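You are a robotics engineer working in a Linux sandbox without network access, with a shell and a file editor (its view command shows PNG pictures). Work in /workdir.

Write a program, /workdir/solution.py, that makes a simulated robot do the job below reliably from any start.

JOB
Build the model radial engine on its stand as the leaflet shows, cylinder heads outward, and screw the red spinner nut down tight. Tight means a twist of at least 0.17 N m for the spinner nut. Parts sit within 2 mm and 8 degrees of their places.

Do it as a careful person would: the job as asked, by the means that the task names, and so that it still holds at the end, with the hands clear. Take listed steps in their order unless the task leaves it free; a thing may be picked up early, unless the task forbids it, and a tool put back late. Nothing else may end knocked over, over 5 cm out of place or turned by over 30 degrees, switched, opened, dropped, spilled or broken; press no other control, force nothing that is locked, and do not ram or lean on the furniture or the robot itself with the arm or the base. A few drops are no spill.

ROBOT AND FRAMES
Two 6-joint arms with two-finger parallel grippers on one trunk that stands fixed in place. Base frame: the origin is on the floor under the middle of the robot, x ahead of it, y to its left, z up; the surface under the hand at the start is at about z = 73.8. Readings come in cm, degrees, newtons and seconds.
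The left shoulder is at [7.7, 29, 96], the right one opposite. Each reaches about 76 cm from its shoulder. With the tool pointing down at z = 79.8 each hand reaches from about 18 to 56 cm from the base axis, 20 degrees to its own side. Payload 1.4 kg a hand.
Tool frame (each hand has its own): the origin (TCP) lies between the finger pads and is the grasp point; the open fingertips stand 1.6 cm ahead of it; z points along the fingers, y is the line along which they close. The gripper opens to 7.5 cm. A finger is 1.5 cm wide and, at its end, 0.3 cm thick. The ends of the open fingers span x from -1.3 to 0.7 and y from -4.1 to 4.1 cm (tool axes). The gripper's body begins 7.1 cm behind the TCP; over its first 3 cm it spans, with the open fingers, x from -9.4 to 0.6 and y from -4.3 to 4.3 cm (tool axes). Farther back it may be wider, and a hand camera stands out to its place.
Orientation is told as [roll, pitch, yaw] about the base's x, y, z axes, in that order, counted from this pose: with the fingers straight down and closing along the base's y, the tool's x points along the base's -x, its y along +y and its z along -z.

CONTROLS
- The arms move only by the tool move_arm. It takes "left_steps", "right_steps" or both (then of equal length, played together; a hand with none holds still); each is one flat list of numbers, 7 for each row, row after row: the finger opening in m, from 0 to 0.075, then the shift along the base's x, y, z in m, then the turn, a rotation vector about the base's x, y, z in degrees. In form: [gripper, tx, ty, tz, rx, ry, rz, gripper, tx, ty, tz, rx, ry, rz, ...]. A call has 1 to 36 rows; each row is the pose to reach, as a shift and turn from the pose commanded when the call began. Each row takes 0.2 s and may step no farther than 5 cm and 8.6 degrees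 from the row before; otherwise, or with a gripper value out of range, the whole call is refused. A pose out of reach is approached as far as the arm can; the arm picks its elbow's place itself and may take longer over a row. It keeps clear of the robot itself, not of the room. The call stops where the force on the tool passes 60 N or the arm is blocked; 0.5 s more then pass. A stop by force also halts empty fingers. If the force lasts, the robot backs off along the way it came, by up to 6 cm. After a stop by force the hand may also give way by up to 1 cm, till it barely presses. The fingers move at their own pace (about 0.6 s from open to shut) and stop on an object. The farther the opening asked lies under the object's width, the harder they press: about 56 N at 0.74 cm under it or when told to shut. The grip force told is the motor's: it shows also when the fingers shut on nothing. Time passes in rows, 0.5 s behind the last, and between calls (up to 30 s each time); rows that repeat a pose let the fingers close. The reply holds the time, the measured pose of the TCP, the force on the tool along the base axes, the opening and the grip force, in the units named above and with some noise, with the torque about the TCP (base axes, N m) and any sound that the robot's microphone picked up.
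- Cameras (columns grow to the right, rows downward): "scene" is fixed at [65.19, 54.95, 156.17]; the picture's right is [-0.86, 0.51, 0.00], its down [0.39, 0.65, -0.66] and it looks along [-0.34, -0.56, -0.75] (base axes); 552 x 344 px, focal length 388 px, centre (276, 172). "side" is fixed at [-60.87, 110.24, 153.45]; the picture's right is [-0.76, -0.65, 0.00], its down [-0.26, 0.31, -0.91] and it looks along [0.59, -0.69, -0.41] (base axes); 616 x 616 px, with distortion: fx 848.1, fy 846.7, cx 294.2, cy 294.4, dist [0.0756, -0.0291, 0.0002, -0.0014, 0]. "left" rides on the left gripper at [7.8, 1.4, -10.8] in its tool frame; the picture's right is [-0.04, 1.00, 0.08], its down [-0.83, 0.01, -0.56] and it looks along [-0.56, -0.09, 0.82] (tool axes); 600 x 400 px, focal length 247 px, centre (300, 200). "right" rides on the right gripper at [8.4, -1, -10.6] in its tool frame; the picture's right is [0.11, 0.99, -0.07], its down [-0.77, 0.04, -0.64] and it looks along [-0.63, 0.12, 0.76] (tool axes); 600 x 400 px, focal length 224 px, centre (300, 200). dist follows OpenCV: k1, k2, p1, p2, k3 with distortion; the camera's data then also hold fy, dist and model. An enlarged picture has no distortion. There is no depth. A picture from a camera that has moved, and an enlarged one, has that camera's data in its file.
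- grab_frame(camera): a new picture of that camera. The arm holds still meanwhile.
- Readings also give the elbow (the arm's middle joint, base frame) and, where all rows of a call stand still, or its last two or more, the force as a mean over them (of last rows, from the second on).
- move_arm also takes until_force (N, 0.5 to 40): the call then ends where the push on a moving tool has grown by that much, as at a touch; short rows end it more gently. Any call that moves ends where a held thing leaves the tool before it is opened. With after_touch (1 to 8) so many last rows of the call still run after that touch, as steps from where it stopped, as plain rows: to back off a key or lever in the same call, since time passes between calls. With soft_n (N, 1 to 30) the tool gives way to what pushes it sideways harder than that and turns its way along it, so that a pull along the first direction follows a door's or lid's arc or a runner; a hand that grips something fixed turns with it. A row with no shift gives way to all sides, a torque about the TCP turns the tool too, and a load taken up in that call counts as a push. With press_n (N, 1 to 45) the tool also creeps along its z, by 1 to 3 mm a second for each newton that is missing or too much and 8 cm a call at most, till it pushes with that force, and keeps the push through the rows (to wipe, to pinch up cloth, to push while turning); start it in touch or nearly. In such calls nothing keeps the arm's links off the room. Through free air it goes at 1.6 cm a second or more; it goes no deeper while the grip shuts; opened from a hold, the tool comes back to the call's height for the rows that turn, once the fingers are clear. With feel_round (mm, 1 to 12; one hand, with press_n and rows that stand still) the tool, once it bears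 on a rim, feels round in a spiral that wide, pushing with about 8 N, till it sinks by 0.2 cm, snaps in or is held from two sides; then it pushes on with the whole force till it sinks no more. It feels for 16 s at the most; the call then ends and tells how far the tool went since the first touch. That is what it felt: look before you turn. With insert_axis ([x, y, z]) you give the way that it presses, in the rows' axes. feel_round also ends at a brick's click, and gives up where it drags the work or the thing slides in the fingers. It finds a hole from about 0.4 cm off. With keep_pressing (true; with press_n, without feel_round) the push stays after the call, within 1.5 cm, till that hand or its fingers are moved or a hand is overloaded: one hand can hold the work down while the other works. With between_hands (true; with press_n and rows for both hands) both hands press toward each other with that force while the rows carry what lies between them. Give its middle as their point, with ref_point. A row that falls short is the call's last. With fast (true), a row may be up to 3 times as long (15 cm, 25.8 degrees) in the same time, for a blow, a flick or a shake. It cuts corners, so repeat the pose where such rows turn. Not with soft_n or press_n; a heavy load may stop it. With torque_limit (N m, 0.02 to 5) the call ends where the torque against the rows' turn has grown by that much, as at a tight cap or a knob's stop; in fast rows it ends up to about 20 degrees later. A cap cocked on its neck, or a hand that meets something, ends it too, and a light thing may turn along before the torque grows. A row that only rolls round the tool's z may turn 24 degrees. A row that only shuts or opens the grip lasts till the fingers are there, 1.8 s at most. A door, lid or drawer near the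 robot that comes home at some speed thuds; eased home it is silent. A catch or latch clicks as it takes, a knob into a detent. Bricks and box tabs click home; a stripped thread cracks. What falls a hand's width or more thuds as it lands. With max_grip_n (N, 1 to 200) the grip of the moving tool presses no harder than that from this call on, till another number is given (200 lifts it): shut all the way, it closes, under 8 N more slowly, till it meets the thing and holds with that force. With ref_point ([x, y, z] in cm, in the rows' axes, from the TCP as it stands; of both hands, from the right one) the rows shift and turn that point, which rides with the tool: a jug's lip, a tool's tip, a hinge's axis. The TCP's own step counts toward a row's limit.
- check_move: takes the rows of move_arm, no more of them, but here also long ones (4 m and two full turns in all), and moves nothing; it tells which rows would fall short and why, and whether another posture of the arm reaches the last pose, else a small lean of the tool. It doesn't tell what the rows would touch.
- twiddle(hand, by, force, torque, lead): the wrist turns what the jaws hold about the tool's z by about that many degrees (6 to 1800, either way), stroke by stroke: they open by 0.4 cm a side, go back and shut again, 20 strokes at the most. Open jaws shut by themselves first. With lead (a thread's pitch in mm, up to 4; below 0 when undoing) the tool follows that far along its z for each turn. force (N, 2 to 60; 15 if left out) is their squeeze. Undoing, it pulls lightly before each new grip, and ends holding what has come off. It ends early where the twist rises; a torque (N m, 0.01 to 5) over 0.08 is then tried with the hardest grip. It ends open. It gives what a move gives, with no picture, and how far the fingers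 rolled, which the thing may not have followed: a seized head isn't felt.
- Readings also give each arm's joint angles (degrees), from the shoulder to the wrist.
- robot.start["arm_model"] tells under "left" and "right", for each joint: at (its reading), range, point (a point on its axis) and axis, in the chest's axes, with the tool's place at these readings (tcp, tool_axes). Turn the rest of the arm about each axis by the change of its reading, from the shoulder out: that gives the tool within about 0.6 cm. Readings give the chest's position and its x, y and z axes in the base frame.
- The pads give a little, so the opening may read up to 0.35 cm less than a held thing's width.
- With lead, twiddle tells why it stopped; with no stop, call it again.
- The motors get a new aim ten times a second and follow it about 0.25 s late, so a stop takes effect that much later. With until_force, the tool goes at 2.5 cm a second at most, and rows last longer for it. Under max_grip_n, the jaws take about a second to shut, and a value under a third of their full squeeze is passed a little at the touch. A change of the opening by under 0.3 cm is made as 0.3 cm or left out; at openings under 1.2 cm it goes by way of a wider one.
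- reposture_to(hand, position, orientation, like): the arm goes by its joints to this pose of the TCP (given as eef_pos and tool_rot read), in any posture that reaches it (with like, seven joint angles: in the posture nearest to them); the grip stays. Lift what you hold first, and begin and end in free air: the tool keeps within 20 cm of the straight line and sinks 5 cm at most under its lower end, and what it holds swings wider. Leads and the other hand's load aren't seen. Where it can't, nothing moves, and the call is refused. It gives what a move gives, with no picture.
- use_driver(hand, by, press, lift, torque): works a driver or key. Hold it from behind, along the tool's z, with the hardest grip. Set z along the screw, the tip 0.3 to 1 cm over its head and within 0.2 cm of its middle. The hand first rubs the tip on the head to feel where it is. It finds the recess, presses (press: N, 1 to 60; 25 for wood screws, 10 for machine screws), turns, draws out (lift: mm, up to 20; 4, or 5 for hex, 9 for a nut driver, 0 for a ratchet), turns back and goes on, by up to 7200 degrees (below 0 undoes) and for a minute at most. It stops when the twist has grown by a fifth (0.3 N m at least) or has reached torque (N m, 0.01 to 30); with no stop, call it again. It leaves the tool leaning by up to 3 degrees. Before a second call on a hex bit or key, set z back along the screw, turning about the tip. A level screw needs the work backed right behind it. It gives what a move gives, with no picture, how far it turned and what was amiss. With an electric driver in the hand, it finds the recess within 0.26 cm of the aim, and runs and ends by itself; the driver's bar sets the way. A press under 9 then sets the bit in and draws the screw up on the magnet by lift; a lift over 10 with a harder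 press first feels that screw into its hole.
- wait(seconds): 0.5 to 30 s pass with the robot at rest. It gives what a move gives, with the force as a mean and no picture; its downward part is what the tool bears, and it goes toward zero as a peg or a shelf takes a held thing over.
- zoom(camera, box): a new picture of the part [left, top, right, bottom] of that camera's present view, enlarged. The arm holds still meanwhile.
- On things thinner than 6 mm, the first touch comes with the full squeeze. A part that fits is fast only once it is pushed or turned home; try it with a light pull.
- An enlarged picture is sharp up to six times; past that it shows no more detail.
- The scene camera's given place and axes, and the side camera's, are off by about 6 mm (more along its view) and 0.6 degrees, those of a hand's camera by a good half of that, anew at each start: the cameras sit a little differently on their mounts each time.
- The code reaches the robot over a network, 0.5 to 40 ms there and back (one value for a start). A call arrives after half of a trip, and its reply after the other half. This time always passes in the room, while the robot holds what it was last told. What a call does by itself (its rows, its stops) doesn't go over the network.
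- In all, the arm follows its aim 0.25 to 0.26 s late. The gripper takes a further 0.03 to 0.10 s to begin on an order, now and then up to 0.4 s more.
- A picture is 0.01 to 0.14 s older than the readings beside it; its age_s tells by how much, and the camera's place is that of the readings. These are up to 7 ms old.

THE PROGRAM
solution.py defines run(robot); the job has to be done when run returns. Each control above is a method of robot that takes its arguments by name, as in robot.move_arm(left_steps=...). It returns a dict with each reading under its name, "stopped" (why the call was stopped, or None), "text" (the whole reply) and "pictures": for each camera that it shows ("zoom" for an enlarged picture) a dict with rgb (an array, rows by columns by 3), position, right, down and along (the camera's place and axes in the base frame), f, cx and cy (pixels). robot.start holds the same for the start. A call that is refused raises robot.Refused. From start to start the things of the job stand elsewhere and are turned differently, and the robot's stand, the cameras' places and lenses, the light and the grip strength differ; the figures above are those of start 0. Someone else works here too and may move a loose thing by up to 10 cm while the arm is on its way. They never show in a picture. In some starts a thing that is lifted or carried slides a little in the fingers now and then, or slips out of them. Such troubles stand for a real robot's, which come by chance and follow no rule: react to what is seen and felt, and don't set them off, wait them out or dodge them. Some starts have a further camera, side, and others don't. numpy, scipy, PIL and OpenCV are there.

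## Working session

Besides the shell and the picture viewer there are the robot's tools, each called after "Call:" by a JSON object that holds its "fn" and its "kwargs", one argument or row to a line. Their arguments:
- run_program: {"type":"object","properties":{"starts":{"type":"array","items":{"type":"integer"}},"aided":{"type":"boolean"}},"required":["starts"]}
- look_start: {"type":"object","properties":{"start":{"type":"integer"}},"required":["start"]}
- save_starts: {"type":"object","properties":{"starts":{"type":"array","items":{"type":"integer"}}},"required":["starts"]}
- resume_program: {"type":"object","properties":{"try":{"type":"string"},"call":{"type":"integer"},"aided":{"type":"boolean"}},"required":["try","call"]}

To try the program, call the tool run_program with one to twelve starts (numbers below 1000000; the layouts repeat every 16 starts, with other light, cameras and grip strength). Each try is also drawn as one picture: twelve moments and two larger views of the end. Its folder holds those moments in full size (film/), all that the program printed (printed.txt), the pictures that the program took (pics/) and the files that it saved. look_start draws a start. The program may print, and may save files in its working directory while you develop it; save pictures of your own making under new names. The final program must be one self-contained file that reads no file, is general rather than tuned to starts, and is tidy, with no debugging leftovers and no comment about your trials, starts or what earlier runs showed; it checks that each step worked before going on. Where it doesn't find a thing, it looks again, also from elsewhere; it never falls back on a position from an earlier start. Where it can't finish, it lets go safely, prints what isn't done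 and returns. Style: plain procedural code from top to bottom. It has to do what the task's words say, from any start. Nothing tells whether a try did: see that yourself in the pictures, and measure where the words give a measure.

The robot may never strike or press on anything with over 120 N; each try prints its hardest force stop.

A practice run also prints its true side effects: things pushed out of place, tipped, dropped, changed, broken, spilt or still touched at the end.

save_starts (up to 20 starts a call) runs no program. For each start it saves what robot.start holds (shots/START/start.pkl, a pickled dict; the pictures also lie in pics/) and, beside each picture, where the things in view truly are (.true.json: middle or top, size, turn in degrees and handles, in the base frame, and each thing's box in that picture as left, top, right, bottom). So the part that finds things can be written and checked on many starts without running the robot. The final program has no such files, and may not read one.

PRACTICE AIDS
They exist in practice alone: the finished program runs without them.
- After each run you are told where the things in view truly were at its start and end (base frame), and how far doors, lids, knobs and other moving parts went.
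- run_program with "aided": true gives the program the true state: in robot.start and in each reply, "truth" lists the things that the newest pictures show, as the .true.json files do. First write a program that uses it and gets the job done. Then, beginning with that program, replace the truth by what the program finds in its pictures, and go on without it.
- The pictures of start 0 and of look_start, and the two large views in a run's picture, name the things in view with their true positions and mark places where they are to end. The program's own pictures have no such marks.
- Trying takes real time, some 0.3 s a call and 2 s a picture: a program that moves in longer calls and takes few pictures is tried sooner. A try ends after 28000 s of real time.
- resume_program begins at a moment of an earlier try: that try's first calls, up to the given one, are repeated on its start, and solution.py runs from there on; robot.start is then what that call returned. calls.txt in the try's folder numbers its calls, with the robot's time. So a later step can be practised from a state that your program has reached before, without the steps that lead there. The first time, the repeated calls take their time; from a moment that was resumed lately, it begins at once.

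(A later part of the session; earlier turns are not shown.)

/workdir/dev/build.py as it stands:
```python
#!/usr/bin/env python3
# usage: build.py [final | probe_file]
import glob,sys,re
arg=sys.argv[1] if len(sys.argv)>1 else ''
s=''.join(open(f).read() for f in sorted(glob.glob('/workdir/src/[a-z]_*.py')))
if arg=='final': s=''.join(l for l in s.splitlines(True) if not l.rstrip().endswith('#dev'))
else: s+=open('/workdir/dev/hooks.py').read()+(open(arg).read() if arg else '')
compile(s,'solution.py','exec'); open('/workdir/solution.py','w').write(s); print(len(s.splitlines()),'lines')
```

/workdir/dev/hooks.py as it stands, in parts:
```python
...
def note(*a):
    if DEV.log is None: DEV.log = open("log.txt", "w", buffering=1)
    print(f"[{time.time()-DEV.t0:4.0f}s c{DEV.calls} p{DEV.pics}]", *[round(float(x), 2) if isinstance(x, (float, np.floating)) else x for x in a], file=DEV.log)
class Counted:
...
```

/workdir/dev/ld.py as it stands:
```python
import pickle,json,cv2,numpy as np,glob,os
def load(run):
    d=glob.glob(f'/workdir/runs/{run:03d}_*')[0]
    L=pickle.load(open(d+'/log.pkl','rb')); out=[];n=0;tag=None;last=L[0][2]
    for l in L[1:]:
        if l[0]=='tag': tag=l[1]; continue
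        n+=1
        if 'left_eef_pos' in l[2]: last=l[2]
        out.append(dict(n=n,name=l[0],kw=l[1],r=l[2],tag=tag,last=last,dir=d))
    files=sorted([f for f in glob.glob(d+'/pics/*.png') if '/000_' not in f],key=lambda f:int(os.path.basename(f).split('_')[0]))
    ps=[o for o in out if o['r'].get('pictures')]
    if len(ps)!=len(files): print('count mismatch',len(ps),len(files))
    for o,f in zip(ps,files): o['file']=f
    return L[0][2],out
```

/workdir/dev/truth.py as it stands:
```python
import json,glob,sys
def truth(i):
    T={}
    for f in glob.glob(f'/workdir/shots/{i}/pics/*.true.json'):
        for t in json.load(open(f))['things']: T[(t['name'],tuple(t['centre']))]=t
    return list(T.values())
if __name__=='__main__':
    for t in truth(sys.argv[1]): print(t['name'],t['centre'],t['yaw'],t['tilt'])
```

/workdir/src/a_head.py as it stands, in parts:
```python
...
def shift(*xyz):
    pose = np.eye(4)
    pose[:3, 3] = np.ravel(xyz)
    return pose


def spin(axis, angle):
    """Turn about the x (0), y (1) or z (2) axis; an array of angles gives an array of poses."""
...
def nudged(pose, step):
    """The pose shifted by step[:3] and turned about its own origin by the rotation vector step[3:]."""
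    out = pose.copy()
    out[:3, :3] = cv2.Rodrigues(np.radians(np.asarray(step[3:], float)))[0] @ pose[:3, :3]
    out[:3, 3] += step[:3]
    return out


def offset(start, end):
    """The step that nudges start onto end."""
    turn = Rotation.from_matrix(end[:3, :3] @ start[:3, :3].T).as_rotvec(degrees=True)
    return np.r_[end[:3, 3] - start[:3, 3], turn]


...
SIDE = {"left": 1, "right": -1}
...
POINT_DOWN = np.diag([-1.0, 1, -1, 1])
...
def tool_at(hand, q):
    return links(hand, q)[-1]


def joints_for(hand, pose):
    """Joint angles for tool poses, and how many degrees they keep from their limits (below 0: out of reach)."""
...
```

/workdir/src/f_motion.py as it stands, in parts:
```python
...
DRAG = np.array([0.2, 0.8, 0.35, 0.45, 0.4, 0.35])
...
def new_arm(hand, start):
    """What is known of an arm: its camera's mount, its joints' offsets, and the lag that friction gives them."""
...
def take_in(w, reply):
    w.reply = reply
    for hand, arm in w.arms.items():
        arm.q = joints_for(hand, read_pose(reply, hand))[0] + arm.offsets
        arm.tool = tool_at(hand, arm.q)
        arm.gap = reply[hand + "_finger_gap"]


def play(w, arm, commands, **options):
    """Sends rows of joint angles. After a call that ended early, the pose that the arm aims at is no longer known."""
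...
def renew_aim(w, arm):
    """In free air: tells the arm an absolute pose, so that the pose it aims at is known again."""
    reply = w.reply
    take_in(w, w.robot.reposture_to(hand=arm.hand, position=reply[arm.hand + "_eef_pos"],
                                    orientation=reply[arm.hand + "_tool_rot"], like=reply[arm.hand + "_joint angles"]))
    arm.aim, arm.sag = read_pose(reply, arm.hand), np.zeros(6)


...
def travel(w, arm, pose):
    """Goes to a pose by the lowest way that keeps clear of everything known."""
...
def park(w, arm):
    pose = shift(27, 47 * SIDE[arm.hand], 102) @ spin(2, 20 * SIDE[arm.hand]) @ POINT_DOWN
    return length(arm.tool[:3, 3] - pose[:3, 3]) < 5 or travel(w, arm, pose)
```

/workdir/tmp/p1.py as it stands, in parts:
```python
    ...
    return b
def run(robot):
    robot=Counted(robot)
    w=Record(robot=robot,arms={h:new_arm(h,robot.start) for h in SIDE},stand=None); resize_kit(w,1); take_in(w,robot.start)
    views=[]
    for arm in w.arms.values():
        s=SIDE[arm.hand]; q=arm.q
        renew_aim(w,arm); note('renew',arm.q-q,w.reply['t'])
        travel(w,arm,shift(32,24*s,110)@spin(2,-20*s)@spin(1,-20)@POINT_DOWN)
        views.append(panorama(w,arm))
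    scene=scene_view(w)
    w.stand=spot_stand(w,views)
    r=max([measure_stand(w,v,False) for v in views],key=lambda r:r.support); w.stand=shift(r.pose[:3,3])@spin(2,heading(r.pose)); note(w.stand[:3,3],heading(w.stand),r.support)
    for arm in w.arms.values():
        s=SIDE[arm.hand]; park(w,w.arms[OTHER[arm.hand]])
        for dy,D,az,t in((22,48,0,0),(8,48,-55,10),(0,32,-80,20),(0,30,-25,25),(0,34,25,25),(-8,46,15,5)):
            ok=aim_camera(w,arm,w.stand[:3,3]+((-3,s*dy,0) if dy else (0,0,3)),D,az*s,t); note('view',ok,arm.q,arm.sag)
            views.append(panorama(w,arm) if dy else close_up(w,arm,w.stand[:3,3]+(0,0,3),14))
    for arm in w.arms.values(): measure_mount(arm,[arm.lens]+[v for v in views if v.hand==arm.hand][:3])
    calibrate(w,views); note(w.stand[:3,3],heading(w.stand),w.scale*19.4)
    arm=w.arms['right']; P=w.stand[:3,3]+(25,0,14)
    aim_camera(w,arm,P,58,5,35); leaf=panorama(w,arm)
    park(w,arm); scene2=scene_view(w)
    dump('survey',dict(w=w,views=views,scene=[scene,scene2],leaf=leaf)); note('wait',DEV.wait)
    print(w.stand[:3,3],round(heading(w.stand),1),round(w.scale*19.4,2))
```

```bash
cd /workdir; cat > tmp/t5.py <<'E'
exec(open('/workdir/dev/base.py').read())
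np.set_printoptions(precision=2,formatter={'float':lambda x:f'{x:5.2f}'})
for n,f in enumerate(sorted(glob.glob('runs/012*/fine.pkl'))):
    L=pickle.load(open(f,'rb')); print(f)
    for l in L: l['qt']=joints_for('right',l['true'])[0]; l['qd']=joints_for('right',l['target'])[0]
    for k in range(3): print('fine',k,np.array([offset(l['target'],tool_at('right',l['q'])) for l in L if l['tag']==f'fine{k}']).std(0))
    F=[l for l in L if 'fine' in l['tag']]; E=np.array([l['qt']-l['q'] for l in F]); W=np.array([l['way'] for l in F])
    print('true-read sd',E.std(0),'by way',((E-E.mean(0))*W).mean(0),'cart',np.array([offset(tool_at('right',l['q']),l['true']) for l in F]).std(0),F[-1]['drag'])
    for l in (L[:13] if n else [])+L[-13:]: print(l['tag'][-4:],'miss',l['qd']-l['q'] if l['tag']!='press' else offset(l['true'],l['target']),'lag',l['aim']-l['q'],'t-r',l['qt']-l['q'],l['F'] if l['tag']=='press' else '')
E
python tmp/t5.py
```

```text
runs/012_start1/fine.pkl
fine 0 [ 0.13  0.10  0.12  0.32  0.33  0.35]
fine 1 [ 0.10  0.04  0.12  0.19  0.20  0.21]
fine 2 [ 0.13  0.09  0.14  0.22  0.23  0.19]
true-read sd [ 0.15  0.05  0.06  0.07  0.11  0.06] by way [-0.13 -0.03 -0.02 -0.02 -0.09 -0.03] cart [ 0.04  0.08  0.03  0.09  0.06  0.13] [ 0.28  0.79  0.56  0.18  0.62  0.29]
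down miss [-0.26  0.37  0.42 -0.99 -0.09 -0.06] lag [ 0.02  0.95  0.72 -1.64 -0.53  0.20] t-r [-0.05  0.00 -0.14  0.41  0.35 -0.21] 
ress miss [ 0.11  0.06 -0.85  0.65 -0.17 -0.13] lag [-0.17  0.97  0.92 -2.08 -0.19 -0.06] t-r [ 0.06 -0.04 -0.10  0.41  0.29 -0.18] [-1.0, -1.1, 5.4]
ress miss [ 0.11  0.06 -1.54  0.63 -0.15 -0.19] lag [-0.16  1.84  1.50 -3.54 -0.19 -0.06] t-r [ 0.05 -0.13 -0.07  0.43  0.25 -0.23] [-2.7, -2.6, 10.3]
ress miss [ 0.11  0.06 -2.54  0.62 -0.07 -0.18] lag [-0.13  3.26  2.19 -5.55 -0.18 -0.03] t-r [ 0.10 -0.16 -0.08  0.50  0.31 -0.20] [-4.3, -2.8, 17.9]
ress miss [ 0.11  0.06 -3.54  0.59  0.02 -0.17] lag [-0.15  4.62  2.88 -7.60 -0.19 -0.05] t-r [ 0.09 -0.34  0.04  0.47  0.32 -0.20] [-6.2, -4.4, 25.4]
ress miss [ 0.13  0.07 -4.54  0.41  0.38 -0.13] lag [-0.29  5.85  2.95 -9.00 -0.34 -0.17] t-r [-0.03 -0.93  0.00  0.60  0.21 -0.28] [-9.1, -4.6, 30.4]
ress miss [ 0.63  0.07 -4.54  0.39  0.38 -0.16] lag [-0.38  6.48  1.85 -8.63 -0.33 -0.34] t-r [ 0.26 -1.03  0.10  0.49  0.36 -0.13] [-13.0, -5.3, 30.9]
ress miss [-0.34  0.09 -4.53 -0.24  1.50 -0.16] lag [ 0.11  5.96  2.49 -7.45 -0.03  0.28] t-r [-0.05 -0.97  0.02  0.53  0.30 -0.24] [-9.5, -6.2, 29.6]
ress miss [ 0.15  0.58 -4.53 -0.02  1.10 -0.16] lag [ 0.37  6.69  1.30 -7.49  0.08  0.52] t-r [-0.11 -1.06  0.08  0.50  0.27 -0.29] [-13.5, -8.7, 31.9]
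ress miss [ 0.15 -0.42 -4.54 -0.13  1.14 -0.15] lag [-0.71  5.94  2.55 -7.88 -0.51 -0.74] t-r [ 0.21 -1.09  0.15  0.48  0.22 -0.23] [-10.4, -4.0, 30.6]
ress miss [ 0.15  0.09 -2.54 -0.12  1.12 -0.14] lag [-0.18  3.96  0.74 -3.61 -0.19 -0.07] t-r [ 0.01 -0.41  0.25  0.23  0.22 -0.21] [-7.6, -4.1, 18.6]
ress miss [ 0.15  0.08 -1.54 -0.12  1.06 -0.12] lag [-0.26  2.64 -0.02 -1.52 -0.23 -0.15] t-r [-0.07 -0.30  0.21  0.20  0.17 -0.26] [-5.5, -3.2, 9.8]
ress miss [ 0.59  0.34  0.40  0.73 -0.47 -0.13] lag [-0.16  0.19 -1.21  0.52 -0.09 -0.05] t-r [ 0.00 -0.10  0.08  0.28  0.30 -0.20] [-1.6, -2.2, -0.1]
runs/012_start3/fine.pkl
fine 0 [ 0.09  0.07  0.13  0.29  0.32  0.26]
fine 1 [ 0.07  0.04  0.10  0.13  0.15  0.20]
fine 2 [ 0.07  0.06  0.12  0.16  0.23  0.25]
true-read sd [ 0.14  0.06  0.04  0.06  0.10  0.06] by way [-0.11 -0.05  0.00 -0.01 -0.07 -0.03] cart [ 0.02  0.07  0.03  0.08  0.06  0.13] [ 0.22  0.57  0.56  0.43  0.50  0.16]
over miss [-0.32 -0.46  0.46 -0.23 -0.35 -0.37] lag [-0.39  0.61  0.42 -0.39 -0.73 -0.62] t-r [ 0.32 -0.07 -0.20  0.38  0.07 -0.11] 
wait miss [-0.34 -0.54  0.35 -0.04 -0.32 -0.12] lag [-0.41  0.53  0.31 -0.20 -0.70 -0.37] t-r [ 0.30 -0.03 -0.16  0.34  0.10 -0.10] 
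ine0 miss [-0.02 -0.18  0.23 -0.52 -0.06  0.19] lag [-0.41 -1.18  0.65 -0.01 -0.79 -0.43] t-r [ 0.31  0.05 -0.11  0.18  0.10 -0.14] 
ine1 miss [-0.01  0.41 -0.24  0.05 -0.08 -0.06] lag [-0.42 -0.76  0.42 -0.35 -0.87  0.21] t-r [ 0.32  0.06 -0.18  0.32  0.07 -0.16] 
ine2 miss [ 0.22 -0.45 -0.12  0.00  0.36  0.23] lag [-0.20  0.57 -0.41  0.02 -0.51 -0.20] t-r [ 0.33 -0.13 -0.08  0.30  0.14 -0.07] 
wait miss [ 0.22 -0.45 -0.12  0.00  0.36  0.23] lag [-0.20  0.57 -0.41  0.02 -0.51 -0.20] t-r [ 0.33 -0.12 -0.10  0.33  0.15 -0.06] 
ine0 miss [ 0.11  0.12 -0.09 -0.35  0.40  0.06] lag [ 0.31  0.68 -0.50 -0.69  0.69  0.27] t-r [-0.07 -0.07 -0.14  0.35 -0.17 -0.21] 
ine1 miss [ 0.06 -0.01 -0.15  0.13  0.17  0.01] lag [ 0.37  0.67 -0.65 -0.56  0.87  0.28] t-r [-0.00 -0.01 -0.20  0.41 -0.06 -0.10] 
ine2 miss [-0.00 -0.04  0.04 -0.03 -0.05 -0.05] lag [ 0.37  0.63 -0.61  0.12  0.81  0.23] t-r [-0.08  0.01 -0.22  0.37 -0.18 -0.18] 
ine0 miss [-0.06 -0.36  0.73 -0.63 -0.13 -0.20] lag [-0.21 -1.06  0.95 -1.19 -0.52  0.03] t-r [ 0.21  0.04 -0.15  0.25 -0.03 -0.15] 
ine1 miss [-0.03  0.24 -0.39  0.51 -0.04  0.01] lag [-0.24 -0.82  0.56 -0.68 -0.56 -0.43] t-r [ 0.25  0.07 -0.17  0.29  0.02 -0.17] 
ine2 miss [ 0.04 -0.14  0.04 -0.44  0.10  0.25] lag [-0.19  0.73 -0.52  0.19 -0.46 -0.18] t-r [ 0.31 -0.05 -0.17  0.33  0.13 -0.08] 
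ine0 miss [-0.10 -0.30  0.14 -0.11 -0.43  0.04] lag [-0.29  0.43 -0.38  0.08 -0.89 -0.14] t-r [ 0.21 -0.06 -0.14  0.26  0.09 -0.12] 
down miss [-0.23  0.21  0.18 -0.42 -0.08 -0.02] lag [-0.10  1.26  0.35 -0.81  0.27  0.10] t-r [-0.05 -0.08 -0.22  0.40 -0.11 -0.18] 
ress miss [-0.17 -0.14 -0.81 -0.04  0.41 -0.34] lag [-0.06  0.94  0.50 -0.86  0.01 -0.04] t-r [ 0.11 -0.02 -0.29  0.48 -0.04 -0.22] [-0.5, -0.2, 1.8]
ress miss [-0.31 -0.17 -1.48 -0.12  0.80 -0.34] lag [-0.10  1.70  1.12 -1.95 -0.01 -0.08] t-r [ 0.06 -0.17 -0.15  0.39 -0.07 -0.25] [-0.8, -1.1, 8.7]
ress miss [-0.47 -0.20 -2.48 -0.18  1.27 -0.33] lag [ 0.00  3.05  1.69 -3.36  0.03  0.01] t-r [ 0.18 -0.26 -0.25  0.60  0.01 -0.15] [-3.5, -0.1, 14.0]
ress miss [-0.99 -0.29 -3.48 -0.43  2.64 -0.37] lag [-0.09  4.26  2.15 -3.74 -0.03 -0.06] t-r [ 0.09 -0.42 -0.25  0.67 -0.07 -0.26] [-4.6, -0.3, 17.2]
ress miss [-1.69 -0.43 -4.48 -0.73  4.50 -0.35] lag [-0.10  5.53  2.34 -3.29 -0.05 -0.07] t-r [ 0.10 -0.49 -0.34  0.85 -0.04 -0.24] [-7.4, -2.1, 24.7]
ress miss [-2.13 -0.58 -3.25 -0.91  5.41 -0.37] lag [-0.16  3.50  1.44  0.54 -0.07 -0.12] t-r [ 0.15 -0.40 -0.24  0.63 -0.04 -0.21] [-6.2, -1.6, 16.5]
ress miss [-3.10 -0.57 -3.25 -1.13  6.62 -0.38] lag [-0.07  2.65  2.44  1.69 -0.01  0.07] t-r [-0.06 -0.28 -0.33  0.68 -0.12 -0.30] [-0.9, -0.2, 13.1]
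ress miss [-2.60 -0.08 -3.25 -0.83  6.60 -0.20] lag [ 0.31  3.53  1.01  2.13 -0.09  0.44] t-r [-0.18 -0.32 -0.32  0.66 -0.05 -0.37] [-5.4, -2.4, 12.1]
ress miss [-2.61 -1.07 -3.25 -1.15  6.56 -0.61] lag [-0.71  3.30  1.42  1.97 -0.24 -0.54] t-r [ 0.24 -0.27 -0.36  0.66 -0.09 -0.24] [-4.4, 0.9, 11.9]
ress miss [-2.58 -0.57 -1.29 -1.13  6.16 -0.54] lag [-0.07  0.44  0.38  5.47  0.16  0.14] t-r [ 0.02 -0.07 -0.25  0.35 -0.06 -0.25] [2.8, 0.4, -1.0]
ress miss [-2.45 -0.54 -0.52 -1.00  5.35 -0.53] lag [-0.06 -0.62  0.23  5.88  0.17  0.14] t-r [ 0.02  0.15 -0.41  0.30 -0.07 -0.24] [4.5, 0.5, -2.8]
ress miss [ 0.06 -0.10  0.52 -0.01 -0.37 -0.47] lag [-0.03 -0.70 -0.45  0.93  0.11  0.15] t-r [ 0.07  0.11 -0.25  0.29 -0.11 -0.16] [0.1, 0.0, -1.4]
```

```bash
cd /workdir && cat > tmp/t6.py <<'E'
exec(open('/workdir/dev/base.py').read())
def jac(h,q):
    T=tool_at(h,q); return np.array([offset(T,tool_at(h,q+e*.01))*100 for e in np.eye(6)]).T
for f in sorted(glob.glob('runs/012*/fine.pkl')):
    L=pickle.load(open(f,'rb')); X=np.array([l['aim']-l['q'] for l in L]); Y=np.array([jac('right',l['q']).T@np.r_[np.array(l['F'])*.573,l['M']] for l in L])
    for s in (slice(-12,None),slice(0,-12)):
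      p=np.array([np.polyfit(X[s,j],Y[s,j],1) for j in range(6)]); print(p[:,0]*57.3,p[:,1],(X*p[:,0]+p[:,1]-Y)[s].std(0))
E
python tmp/t6.py
python - <<'E'
s=open('tmp/p1.py').read()
s=s[:s.index("def run(robot)")]+'''
def run(robot):
    robot=Counted(robot)
    w=Record(robot=robot,arms={h:new_arm(h,robot.start) for h in SIDE},stand=None); take_in(w,robot.start)
    for arm in w.arms.values(): renew_aim(w,arm)
    park(w,w.arms['left']); arm=w.arms['right']; rng=np.random.default_rng(0); L=[]
    for H in (shift(42,-10,92)@spin(2,30)@spin(1,-25)@POINT_DOWN,shift(56,-15,90)@spin(2,40)@spin(1,-25)@POINT_DOWN):
      travel(w,arm,H)
      for mode,(n,least,up) in enumerate(((3,.8,1.5),(7,.8,1.5),(14,.8,1.5),(4,.4,.8))):
        lag=np.zeros(6)
        for k in range(7):
            T=nudged(H,rng.normal(size=6)*[.15,.15,.15,.3,.3,.5]); q=joints_for('right',T)[0]; d=joints_for('right',shift(0,0,up)@T)[0]-q
            if k==0: way=np.where(abs(d)>.15,-np.sign(d),1); lag=way*DRAG
            a=q-way*np.maximum(abs(d),least)+lag; b=q+lag; t=np.linspace(0,1,n+1)[:,None]
            play(w,arm,[a-2*way*DRAG]*2+list(a+(b-a)*t)+[b]); L.append((mode,k,q-arm.q,offset(T,arm.tool),lag)); lag=lag+(q-arm.q)*(1 if k<2 else .5)
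        print(mode,np.sqrt(np.mean([l[2]**2 for l in L[-6:]],0)),np.sqrt(np.mean([l[3]**2 for l in L[-6:]],0)),lag)
'''
open('tmp/p3.py','w').write(s)
E
python dev/build.py tmp/p3.py
```

```text
[-56.992 -86.574 -71.319  -3.759  39.367  -7.57 ] [-0.257  0.088 -0.323  0.414  0.243 -0.043] [0.21  0.725 0.383 0.474 0.058 0.024]
[-35.803  -1.103 -80.707  29.472   0.377  -4.872] [-0.016  0.03  -0.124  0.043 -0.019  0.004] [0.168 0.534 0.64  0.609 0.094 0.034]
[-52.286 -74.3   -73.116  -4.513  15.082 -10.395] [-0.126 -0.145 -0.211 -0.128 -0.013  0.008] [0.183 0.659 0.345 0.321 0.083 0.027]
[-40.445   0.458 -84.875  42.567   3.894  -4.075] [-0.045 -0.006 -0.072  0.173  0.005  0.011] [0.218 0.44  0.556 0.554 0.112 0.046]
857 lines
```

Call:
{"fn": "run_program", "kwargs": {
  "starts": [1,7],
  "aided": true
}}

```text
start 1: the program ran to its end; ended at 158 s after 60 calls; force stops 0; side effects: none; picture: runs/013_start1/film.png
truly, at the start (base frame, cm): engine stand middle [41.8, -10.1, 78.3], turned -88.0 degrees; model crankshaft middle [49.9, 23.0, 80.3], turned 75.0 degrees; finned cylinder middle [33.5, -39.0, 76.7], turned -88.0 degrees; finned cylinder middle [26.6, -23.0, 76.7], turned -51.0 degrees; finned cylinder middle [29.8, 13.4, 76.7], turned -96.0 degrees; finned cylinder middle [35.3, 21.2, 76.7], turned -97.0 degrees; finned cylinder middle [27.1, -10.7, 76.7], turned -65.0 degrees; finned cylinder middle [52.5, 16.9, 76.7], turned 164.0 degrees; finned cylinder middle [53.9, 2.7, 76.7], turned 74.0 degrees; finned cylinder middle [45.9, -45.2, 76.7], turned -163.0 degrees; finned cylinder middle [24.8, 9.0, 76.3], turned -160.0 degrees; ignition ring middle [40.3, -27.5, 75.7], turned 142.0 degrees; large brass gear middle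 [24.0, -33.4, 75.8], turned 173.0 degrees; gear cover middle [24.8, 1.0, 75.6], turned -159.0 degrees; small steel gear middle [24.0, -39.3, 75.7], turned 69.0 degrees; nose case middle [37.4, -43.8, 75.9], turned -71.0 degrees
truly, at the end (base frame, cm): engine stand middle [41.8, -10.1, 78.3], turned -88.0 degrees; model crankshaft middle [49.9, 23.0, 80.3], turned 75.0 degrees; finned cylinder middle [33.5, -39.0, 76.7], turned -88.0 degrees; finned cylinder middle [26.6, -23.0, 76.7], turned -51.0 degrees; finned cylinder middle [29.8, 13.4, 76.7], turned -96.0 degrees; finned cylinder middle [35.3, 21.2, 76.7], turned -97.0 degrees; finned cylinder middle [27.1, -10.7, 76.7], turned -65.0 degrees; finned cylinder middle [52.5, 16.9, 76.7], turned 164.0 degrees; finned cylinder middle [53.9, 2.7, 76.7], turned 74.0 degrees; finned cylinder middle [45.9, -45.2, 76.7], turned -163.0 degrees; finned cylinder middle [24.8, 9.0, 76.3], turned -160.0 degrees; ignition ring middle [40.3, -27.5, 75.7], turned 142.0 degrees; large brass gear middle [24.0, -33.4, 75.8], turned 173.0 degrees; gear cover middle [24.8, 1.0, 75.6], turned -159.0 degrees; small steel gear middle [24.0, -39.3, 75.7], turned 69.0 degrees; nose case middle [37.4, -43.8, 75.9], turned -71.0 degrees
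0 [0.17 0.15 0.23 0.18 0.17 0.26] [0.09 0.11 0.1  0.12 0.1  0.23] [ 0.31  0.68  0.41 -0.51  0.48  0.42]
1 [0.07 0.15 0.16 0.16 0.11 0.17] [0.05 0.07 0.13 0.15 0.18 0.2 ] [ 0.39  0.56  0.5  -0.6   0.72  0.48]
2 [0.14 0.1  0.28 0.37 0.26 0.26] [0.09 0.09 0.08 0.09 0.31 0.21] [ 0.3   0.67  0.45 -0.69  0.67  0.39]
3 [0.19 0.18 0.24 0.19 0.13 0.15] [0.08 0.11 0.13 0.15 0.16 0.18] [ 0.33  0.65  0.3  -0.55  0.74  0.44]
0 [0.06 0.24 0.47 0.35 0.23 0.25] [0.1  0.03 0.27 0.16 0.28 0.28] [ 0.34 -0.85  0.62 -0.81  0.71  0.29]
1 [0.1  0.2  0.67 0.44 0.15 0.15] [0.13 0.05 0.4  0.19 0.34 0.16] [ 0.21  0.56  0.35 -0.57  0.56  0.36]
2 [0.11 0.29 0.38 0.28 0.16 0.22] [0.06 0.1  0.12 0.14 0.28 0.21] [ 0.31  1.02 -0.39 -0.03  0.62  0.35]
3 [0.17 0.43 0.62 0.5  0.14 0.22] [0.05 0.12 0.17 0.15 0.3  0.19] [ 0.17  0.7   0.31 -0.55  0.57  0.5 ]

start 7: the program ran to its end; ended at 161 s after 61 calls; force stops 0; side effects: none; picture: runs/013_start7/film.png
truly, at the start (base frame, cm): engine stand middle [40.9, -5.0, 77.8], turned -86.0 degrees; model crankshaft middle [47.4, 26.7, 79.7], turned 1.0 degrees; finned cylinder middle [54.6, -36.9, 76.2], turned 70.0 degrees; finned cylinder middle [32.2, -18.3, 76.2], turned 18.0 degrees; finned cylinder middle [27.6, -0.7, 76.2], turned -18.0 degrees; finned cylinder middle [33.3, 21.3, 76.2], turned 104.0 degrees; finned cylinder middle [50.0, -17.0, 76.2], turned 117.0 degrees; finned cylinder middle [45.4, 20.5, 76.2], turned -107.0 degrees; finned cylinder middle [53.0, 19.5, 76.2], turned 123.0 degrees; finned cylinder middle [43.9, -38.8, 76.2], turned -175.0 degrees; finned cylinder middle [25.1, 23.0, 76.2], turned -95.0 degrees; ignition ring middle [41.6, -25.4, 75.2], turned -173.0 degrees; large brass gear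 middle [35.0, -37.6, 75.4], turned 47.0 degrees; gear cover middle [23.1, -10.3, 75.2], turned -16.0 degrees; small steel gear middle [35.4, -30.2, 75.3], turned 119.0 degrees; nose case middle [50.4, -23.8, 75.4], turned 99.0 degrees
truly, at the end (base frame, cm): engine stand middle [40.9, -5.0, 77.8], turned -86.0 degrees; model crankshaft middle [47.4, 26.7, 79.7], turned 1.0 degrees; finned cylinder middle [54.6, -36.9, 76.2], turned 70.0 degrees; finned cylinder middle [32.2, -18.3, 76.2], turned 18.0 degrees; finned cylinder middle [27.6, -0.7, 76.2], turned -18.0 degrees; finned cylinder middle [33.3, 21.3, 76.2], turned 104.0 degrees; finned cylinder middle [50.0, -17.0, 76.2], turned 117.0 degrees; finned cylinder middle [45.4, 20.5, 76.2], turned -107.0 degrees; finned cylinder middle [53.0, 19.5, 76.2], turned 123.0 degrees; finned cylinder middle [43.9, -38.8, 76.2], turned -175.0 degrees; finned cylinder middle [25.1, 23.0, 76.2], turned -95.0 degrees; ignition ring middle [41.6, -25.4, 75.2], turned -173.0 degrees; large brass gear middle [35.0, -37.6, 75.4], turned 47.0 degrees; gear cover middle [23.1, -10.3, 75.2], turned -16.0 degrees; small steel gear middle [35.4, -30.2, 75.3], turned 119.0 degrees; nose case middle [50.4, -23.8, 75.4], turned 99.0 degrees
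0 [0.24 0.25 0.3  0.15 0.26 0.22] [0.08 0.13 0.08 0.17 0.09 0.13] [ 0.24  0.85  0.23 -0.49  0.42  0.39]
1 [0.08 0.16 0.24 0.22 0.14 0.11] [0.05 0.05 0.06 0.13 0.11 0.09] [ 0.24  0.87  0.3  -0.61  0.45  0.35]
2 [0.15 0.22 0.18 0.11 0.3  0.26] [0.05 0.08 0.13 0.21 0.22 0.21] [ 0.26  0.5   0.55 -0.67  0.68  0.53]
3 [0.18 0.16 0.14 0.16 0.21 0.2 ] [0.07 0.08 0.09 0.17 0.14 0.16] [ 0.12  0.72  0.45 -0.62  0.54  0.42]
0 [0.07 0.39 0.72 0.46 0.26 0.18] [0.1  0.08 0.27 0.23 0.35 0.2 ] [ 0.21 -1.    0.85 -1.08  0.5   0.39]
1 [0.07 0.28 0.75 0.47 0.19 0.14] [0.15 0.05 0.48 0.19 0.48 0.17] [ 0.22  0.67  0.11 -0.28  0.61  0.3 ]
2 [0.12 0.34 0.68 0.46 0.23 0.13] [0.07 0.09 0.12 0.2  0.16 0.14] [ 0.27  0.81  0.06 -0.3   0.57  0.41]
3 [0.16 0.47 0.42 0.25 0.15 0.22] [0.11 0.11 0.53 0.21 0.52 0.2 ] [-0.01  0.79  0.31 -0.51  0.24  0.27]
```

```bash
cd /workdir && python - <<'E'
s=open('tmp/p3.py').read()
s=s[:s.index("    for H in")]+'''
    H=shift(42,-10,92)@spin(2,30)@spin(1,-25)@POINT_DOWN; travel(w,arm,H); q=joints_for('right',H)[0]; c=joints_for('right',arm.aim)[0]
    np.set_printoptions(formatter={'float':lambda x:f'{x:5.2f}'})
    def show(t): note(t,arm.q-q,np.delete(w.reply['right_joint angles'],2)-arm.q)
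    show('arrive')
    for k in range(4): play(w,arm,[c]); show('zero1')
    for k in range(3): play(w,arm,[c]*12); show('zero12')
    for k in range(16): play(w,arm,[q+.5+.08*k]); show('step%.2f'%(.5+.08*k))
    for k in range(5): play(w,arm,[q-2]*2+list(np.linspace(q-2,q,7))+[q]); show('rep')
    for k in range(6): c=q+.1*k; play(w,arm,[c-2]*2+list(np.linspace(c-2,c,7))+[c]); show('rep+%.1f'%(.1*k))
    for k in range(8): c=q+.1*k; play(w,arm,[c+DRAG*a*(-1)**j for j,a in enumerate(np.linspace(4,0,20))]); show('dith+%.1f'%(.1*k))
'''
open('tmp/p4.py','w').write(s)
E
python dev/build.py tmp/p4.py
```

```text
858 lines
```

Call:
{"fn": "run_program", "kwargs": {
  "starts": [1],
  "aided": true
}}

```text
start 1: the program ran to its end; ended at 104 s after 45 calls; force stops 0; side effects: none; picture: runs/014_start1/film.png
truly, at the start (base frame, cm): engine stand middle [41.8, -10.1, 78.3], turned -88.0 degrees; model crankshaft middle [49.9, 23.0, 80.3], turned 75.0 degrees; finned cylinder middle [33.5, -39.0, 76.7], turned -88.0 degrees; finned cylinder middle [26.6, -23.0, 76.7], turned -51.0 degrees; finned cylinder middle [29.8, 13.4, 76.7], turned -96.0 degrees; finned cylinder middle [35.3, 21.2, 76.7], turned -97.0 degrees; finned cylinder middle [27.1, -10.7, 76.7], turned -65.0 degrees; finned cylinder middle [52.5, 16.9, 76.7], turned 164.0 degrees; finned cylinder middle [53.9, 2.7, 76.7], turned 74.0 degrees; finned cylinder middle [45.9, -45.2, 76.7], turned -163.0 degrees; finned cylinder middle [24.8, 9.0, 76.3], turned -160.0 degrees; ignition ring middle [40.3, -27.5, 75.7], turned 142.0 degrees; large brass gear middle [24.0, -33.4, 75.8], turned 173.0 degrees; gear cover middle [24.8, 1.0, 75.6], turned -159.0 degrees; small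 steel gear middle [24.0, -39.3, 75.7], turned 69.0 degrees; nose case middle [37.4, -43.8, 75.9], turned -71.0 degrees
truly, at the end (base frame, cm): engine stand middle [41.8, -10.1, 78.3], turned -88.0 degrees; model crankshaft middle [49.9, 23.0, 80.3], turned 75.0 degrees; finned cylinder middle [33.5, -39.0, 76.7], turned -88.0 degrees; finned cylinder middle [26.6, -23.0, 76.7], turned -51.0 degrees; finned cylinder middle [29.8, 13.4, 76.7], turned -96.0 degrees; finned cylinder middle [35.3, 21.2, 76.7], turned -97.0 degrees; finned cylinder middle [27.1, -10.7, 76.7], turned -65.0 degrees; finned cylinder middle [52.5, 16.9, 76.7], turned 164.0 degrees; finned cylinder middle [53.9, 2.7, 76.7], turned 74.0 degrees; finned cylinder middle [45.9, -45.2, 76.7], turned -163.0 degrees; finned cylinder middle [24.8, 9.0, 76.3], turned -160.0 degrees; ignition ring middle [40.3, -27.5, 75.7], turned 142.0 degrees; large brass gear middle [24.0, -33.4, 75.8], turned 173.0 degrees; gear cover middle [24.8, 1.0, 75.6], turned -159.0 degrees; small steel gear middle [24.0, -39.3, 75.7], turned 69.0 degrees; nose case middle [37.4, -43.8, 75.9], turned -71.0 degrees
```

```bash
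cd /workdir && cut -d']' -f2- runs/014*/log.txt
```

```text
 arrive [-0.18  0.08 -0.15  0.17  0.23 -0.16] [-0.00  0.03 -0.07  0.04 -0.10 -0.01]
 zero1 [-0.18  0.08 -0.15  0.17  0.23 -0.16] [-0.00  0.03 -0.07  0.04 -0.10 -0.01]
 zero1 [-0.18  0.08 -0.15  0.17  0.23 -0.16] [-0.00  0.03 -0.07  0.04 -0.10 -0.01]
 zero1 [-0.18  0.08 -0.15  0.17  0.23 -0.16] [-0.00  0.03 -0.07  0.04 -0.10 -0.01]
 zero1 [-0.18  0.08 -0.15  0.17  0.23 -0.16] [-0.00  0.03 -0.07  0.04 -0.10 -0.01]
 zero12 [-0.18  0.08 -0.15  0.17  0.23 -0.16] [-0.00  0.03 -0.07  0.04 -0.10 -0.01]
 zero12 [-0.18  0.08 -0.15  0.17  0.23 -0.16] [-0.00  0.03 -0.07  0.04 -0.10 -0.01]
 zero12 [-0.18  0.08 -0.15  0.17  0.23 -0.16] [-0.00  0.03 -0.07  0.04 -0.10 -0.01]
 step0.50 [ 0.06  0.02  0.48  0.20  0.15 -0.13] [ 0.06 -0.02 -0.10  0.11 -0.02  0.06]
 step0.58 [ 0.17  0.05  0.46  0.28  0.42  0.24] [ 0.05  0.06 -0.08  0.03  0.01 -0.01]
 step0.66 [ 0.32  0.06  0.68  0.36  0.35  0.29] [-0.00  0.04  0.00 -0.04  0.08  0.04]
 step0.74 [ 0.40  0.01  1.00  0.28  0.38  0.36] [ 0.02 -0.01 -0.02  0.03  0.05 -0.03]
 step0.82 [ 0.46  0.03  1.00  0.37  0.37  0.32] [ 0.06  0.07 -0.02  0.05  0.06  0.01]
 step0.90 [ 0.64  0.40  1.03  0.57  0.66  0.76] [ 0.08  0.00 -0.14  0.14 -0.03 -0.03]
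 step0.98 [ 0.64  0.52  0.96  0.62  0.62  0.67] [-0.02 -0.02  0.02 -0.00  0.01  0.06]
 step1.06 [ 0.72  0.50  0.98  0.61  0.65  0.74] [ 0.00 -0.00  0.00 -0.00 -0.02 -0.01]
 step1.14 [ 0.83  0.69  0.94  0.76  0.66  0.75] [-0.01  0.01  0.04  0.05 -0.03 -0.03]
 step1.22 [ 0.88  0.69  0.95  0.76  0.64  0.70] [-0.06  0.01  0.04  0.05 -0.01  0.02]
 step1.30 [ 1.03  0.64  1.11  0.75  0.81  1.12] [-0.01 -0.04 -0.02  0.06  0.02  0.00]
 step1.38 [ 1.04  0.72  1.22  0.86  0.78  1.03] [ 0.08 -0.02  0.06  0.05  0.06 -0.01]
 step1.46 [ 1.05  0.81  1.18  0.92  0.78  1.04] [ 0.08 -0.10  0.11 -0.00  0.05 -0.02]
 step1.54 [ 1.10  0.98  1.31  1.30  0.90  1.09] [ 0.02  0.02 -0.13  0.11  0.04 -0.07]
 step1.62 [ 1.33  0.95  1.29  1.36  0.87  1.03] [-0.01  0.05 -0.01 -0.05  0.06  0.09]
 step1.70 [ 1.40  1.01  1.28  1.41  0.90  1.37] [ 0.03 -0.01 -0.00  0.00  0.03 -0.04]
 rep [-0.37 -0.57 -0.17 -0.35 -0.61 -0.59] [-0.01 -0.03  0.05 -0.04  0.04  0.02]
 rep [-0.34 -0.65 -0.31 -0.52 -0.43 -0.20] [-0.04 -0.04  0.09 -0.06 -0.14 -0.07]
 rep [-0.37 -0.90 -0.11 -0.88 -0.64 -0.41] [-0.01 -0.00 -0.10  0.09 -0.03 -0.07]
 rep [-0.10 -0.66 -0.41 -0.52 -0.37 -0.08] [ 0.02 -0.04  0.10 -0.07 -0.10  0.00]
 rep [-0.51 -0.58 -0.71 -0.19 -0.80 -0.53] [-0.07 -0.02  0.09 -0.10 -0.07 -0.04]
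 rep+0.0 [-0.35 -0.71 -0.65 -0.43 -0.59 -0.30] [-0.03 -0.09  0.13 -0.05  0.02  0.02]
 rep+0.1 [-0.21 -0.75 -0.29 -0.26 -0.26 -0.27] [ 0.03  0.05  0.07 -0.13 -0.01 -0.01]
 rep+0.2 [-0.12 -0.54  0.01 -0.66 -0.52 -0.19] [ 0.04  0.04 -0.03  0.07  0.05  0.01]
 rep+0.3 [-0.26 -0.34 -0.18 -0.17 -0.42 -0.23] [-0.02  0.04 -0.04 -0.02 -0.05 -0.05]
 rep+0.4 [-0.05 -0.70  0.20 -0.10 -0.53 -0.04] [-0.03  0.00  0.08 -0.09 -0.04 -0.03]
 rep+0.5 [-0.00 -0.37  0.20 -0.13 -0.21  0.00] [ 0.02 -0.03 -0.02 -0.06  0.04  0.02]
 dith+0.0 [-0.13  0.32 -0.23  0.01 -0.10 -0.21] [-0.05  0.08 -0.09  0.01 -0.07  0.04]
 dith+0.1 [ 0.04  0.40  0.18  0.02  0.12  0.03] [-0.02  0.01 -0.00 -0.01  0.01 -0.00]
 dith+0.2 [ 0.19  0.62  0.06  0.21  0.19  0.17] [-0.07 -0.02  0.02 -0.00 -0.06 -0.04]
 dith+0.3 [ 0.21  0.78 -0.05  0.77  0.15  0.27] [ 0.01  0.03 -0.07  0.04  0.08  0.05]
 dith+0.4 [ 0.34  0.63  0.45  0.51  0.50  0.39] [-0.02 -0.03  0.03 -0.00 -0.07 -0.06]
 dith+0.5 [ 0.32  0.85  0.37  0.68  0.36  0.28] [-0.00 -0.05  0.02 -0.07 -0.03 -0.06]
 dith+0.6 [ 0.49  0.73  0.41  0.55  0.66  0.53] [ 0.03 -0.03 -0.03 -0.04  0.07  0.10]
 dith+0.7 [ 0.62  0.75  0.70  0.75  0.58  0.56] [ 0.00  0.05 -0.02 -0.04 -0.04 -0.03]
```

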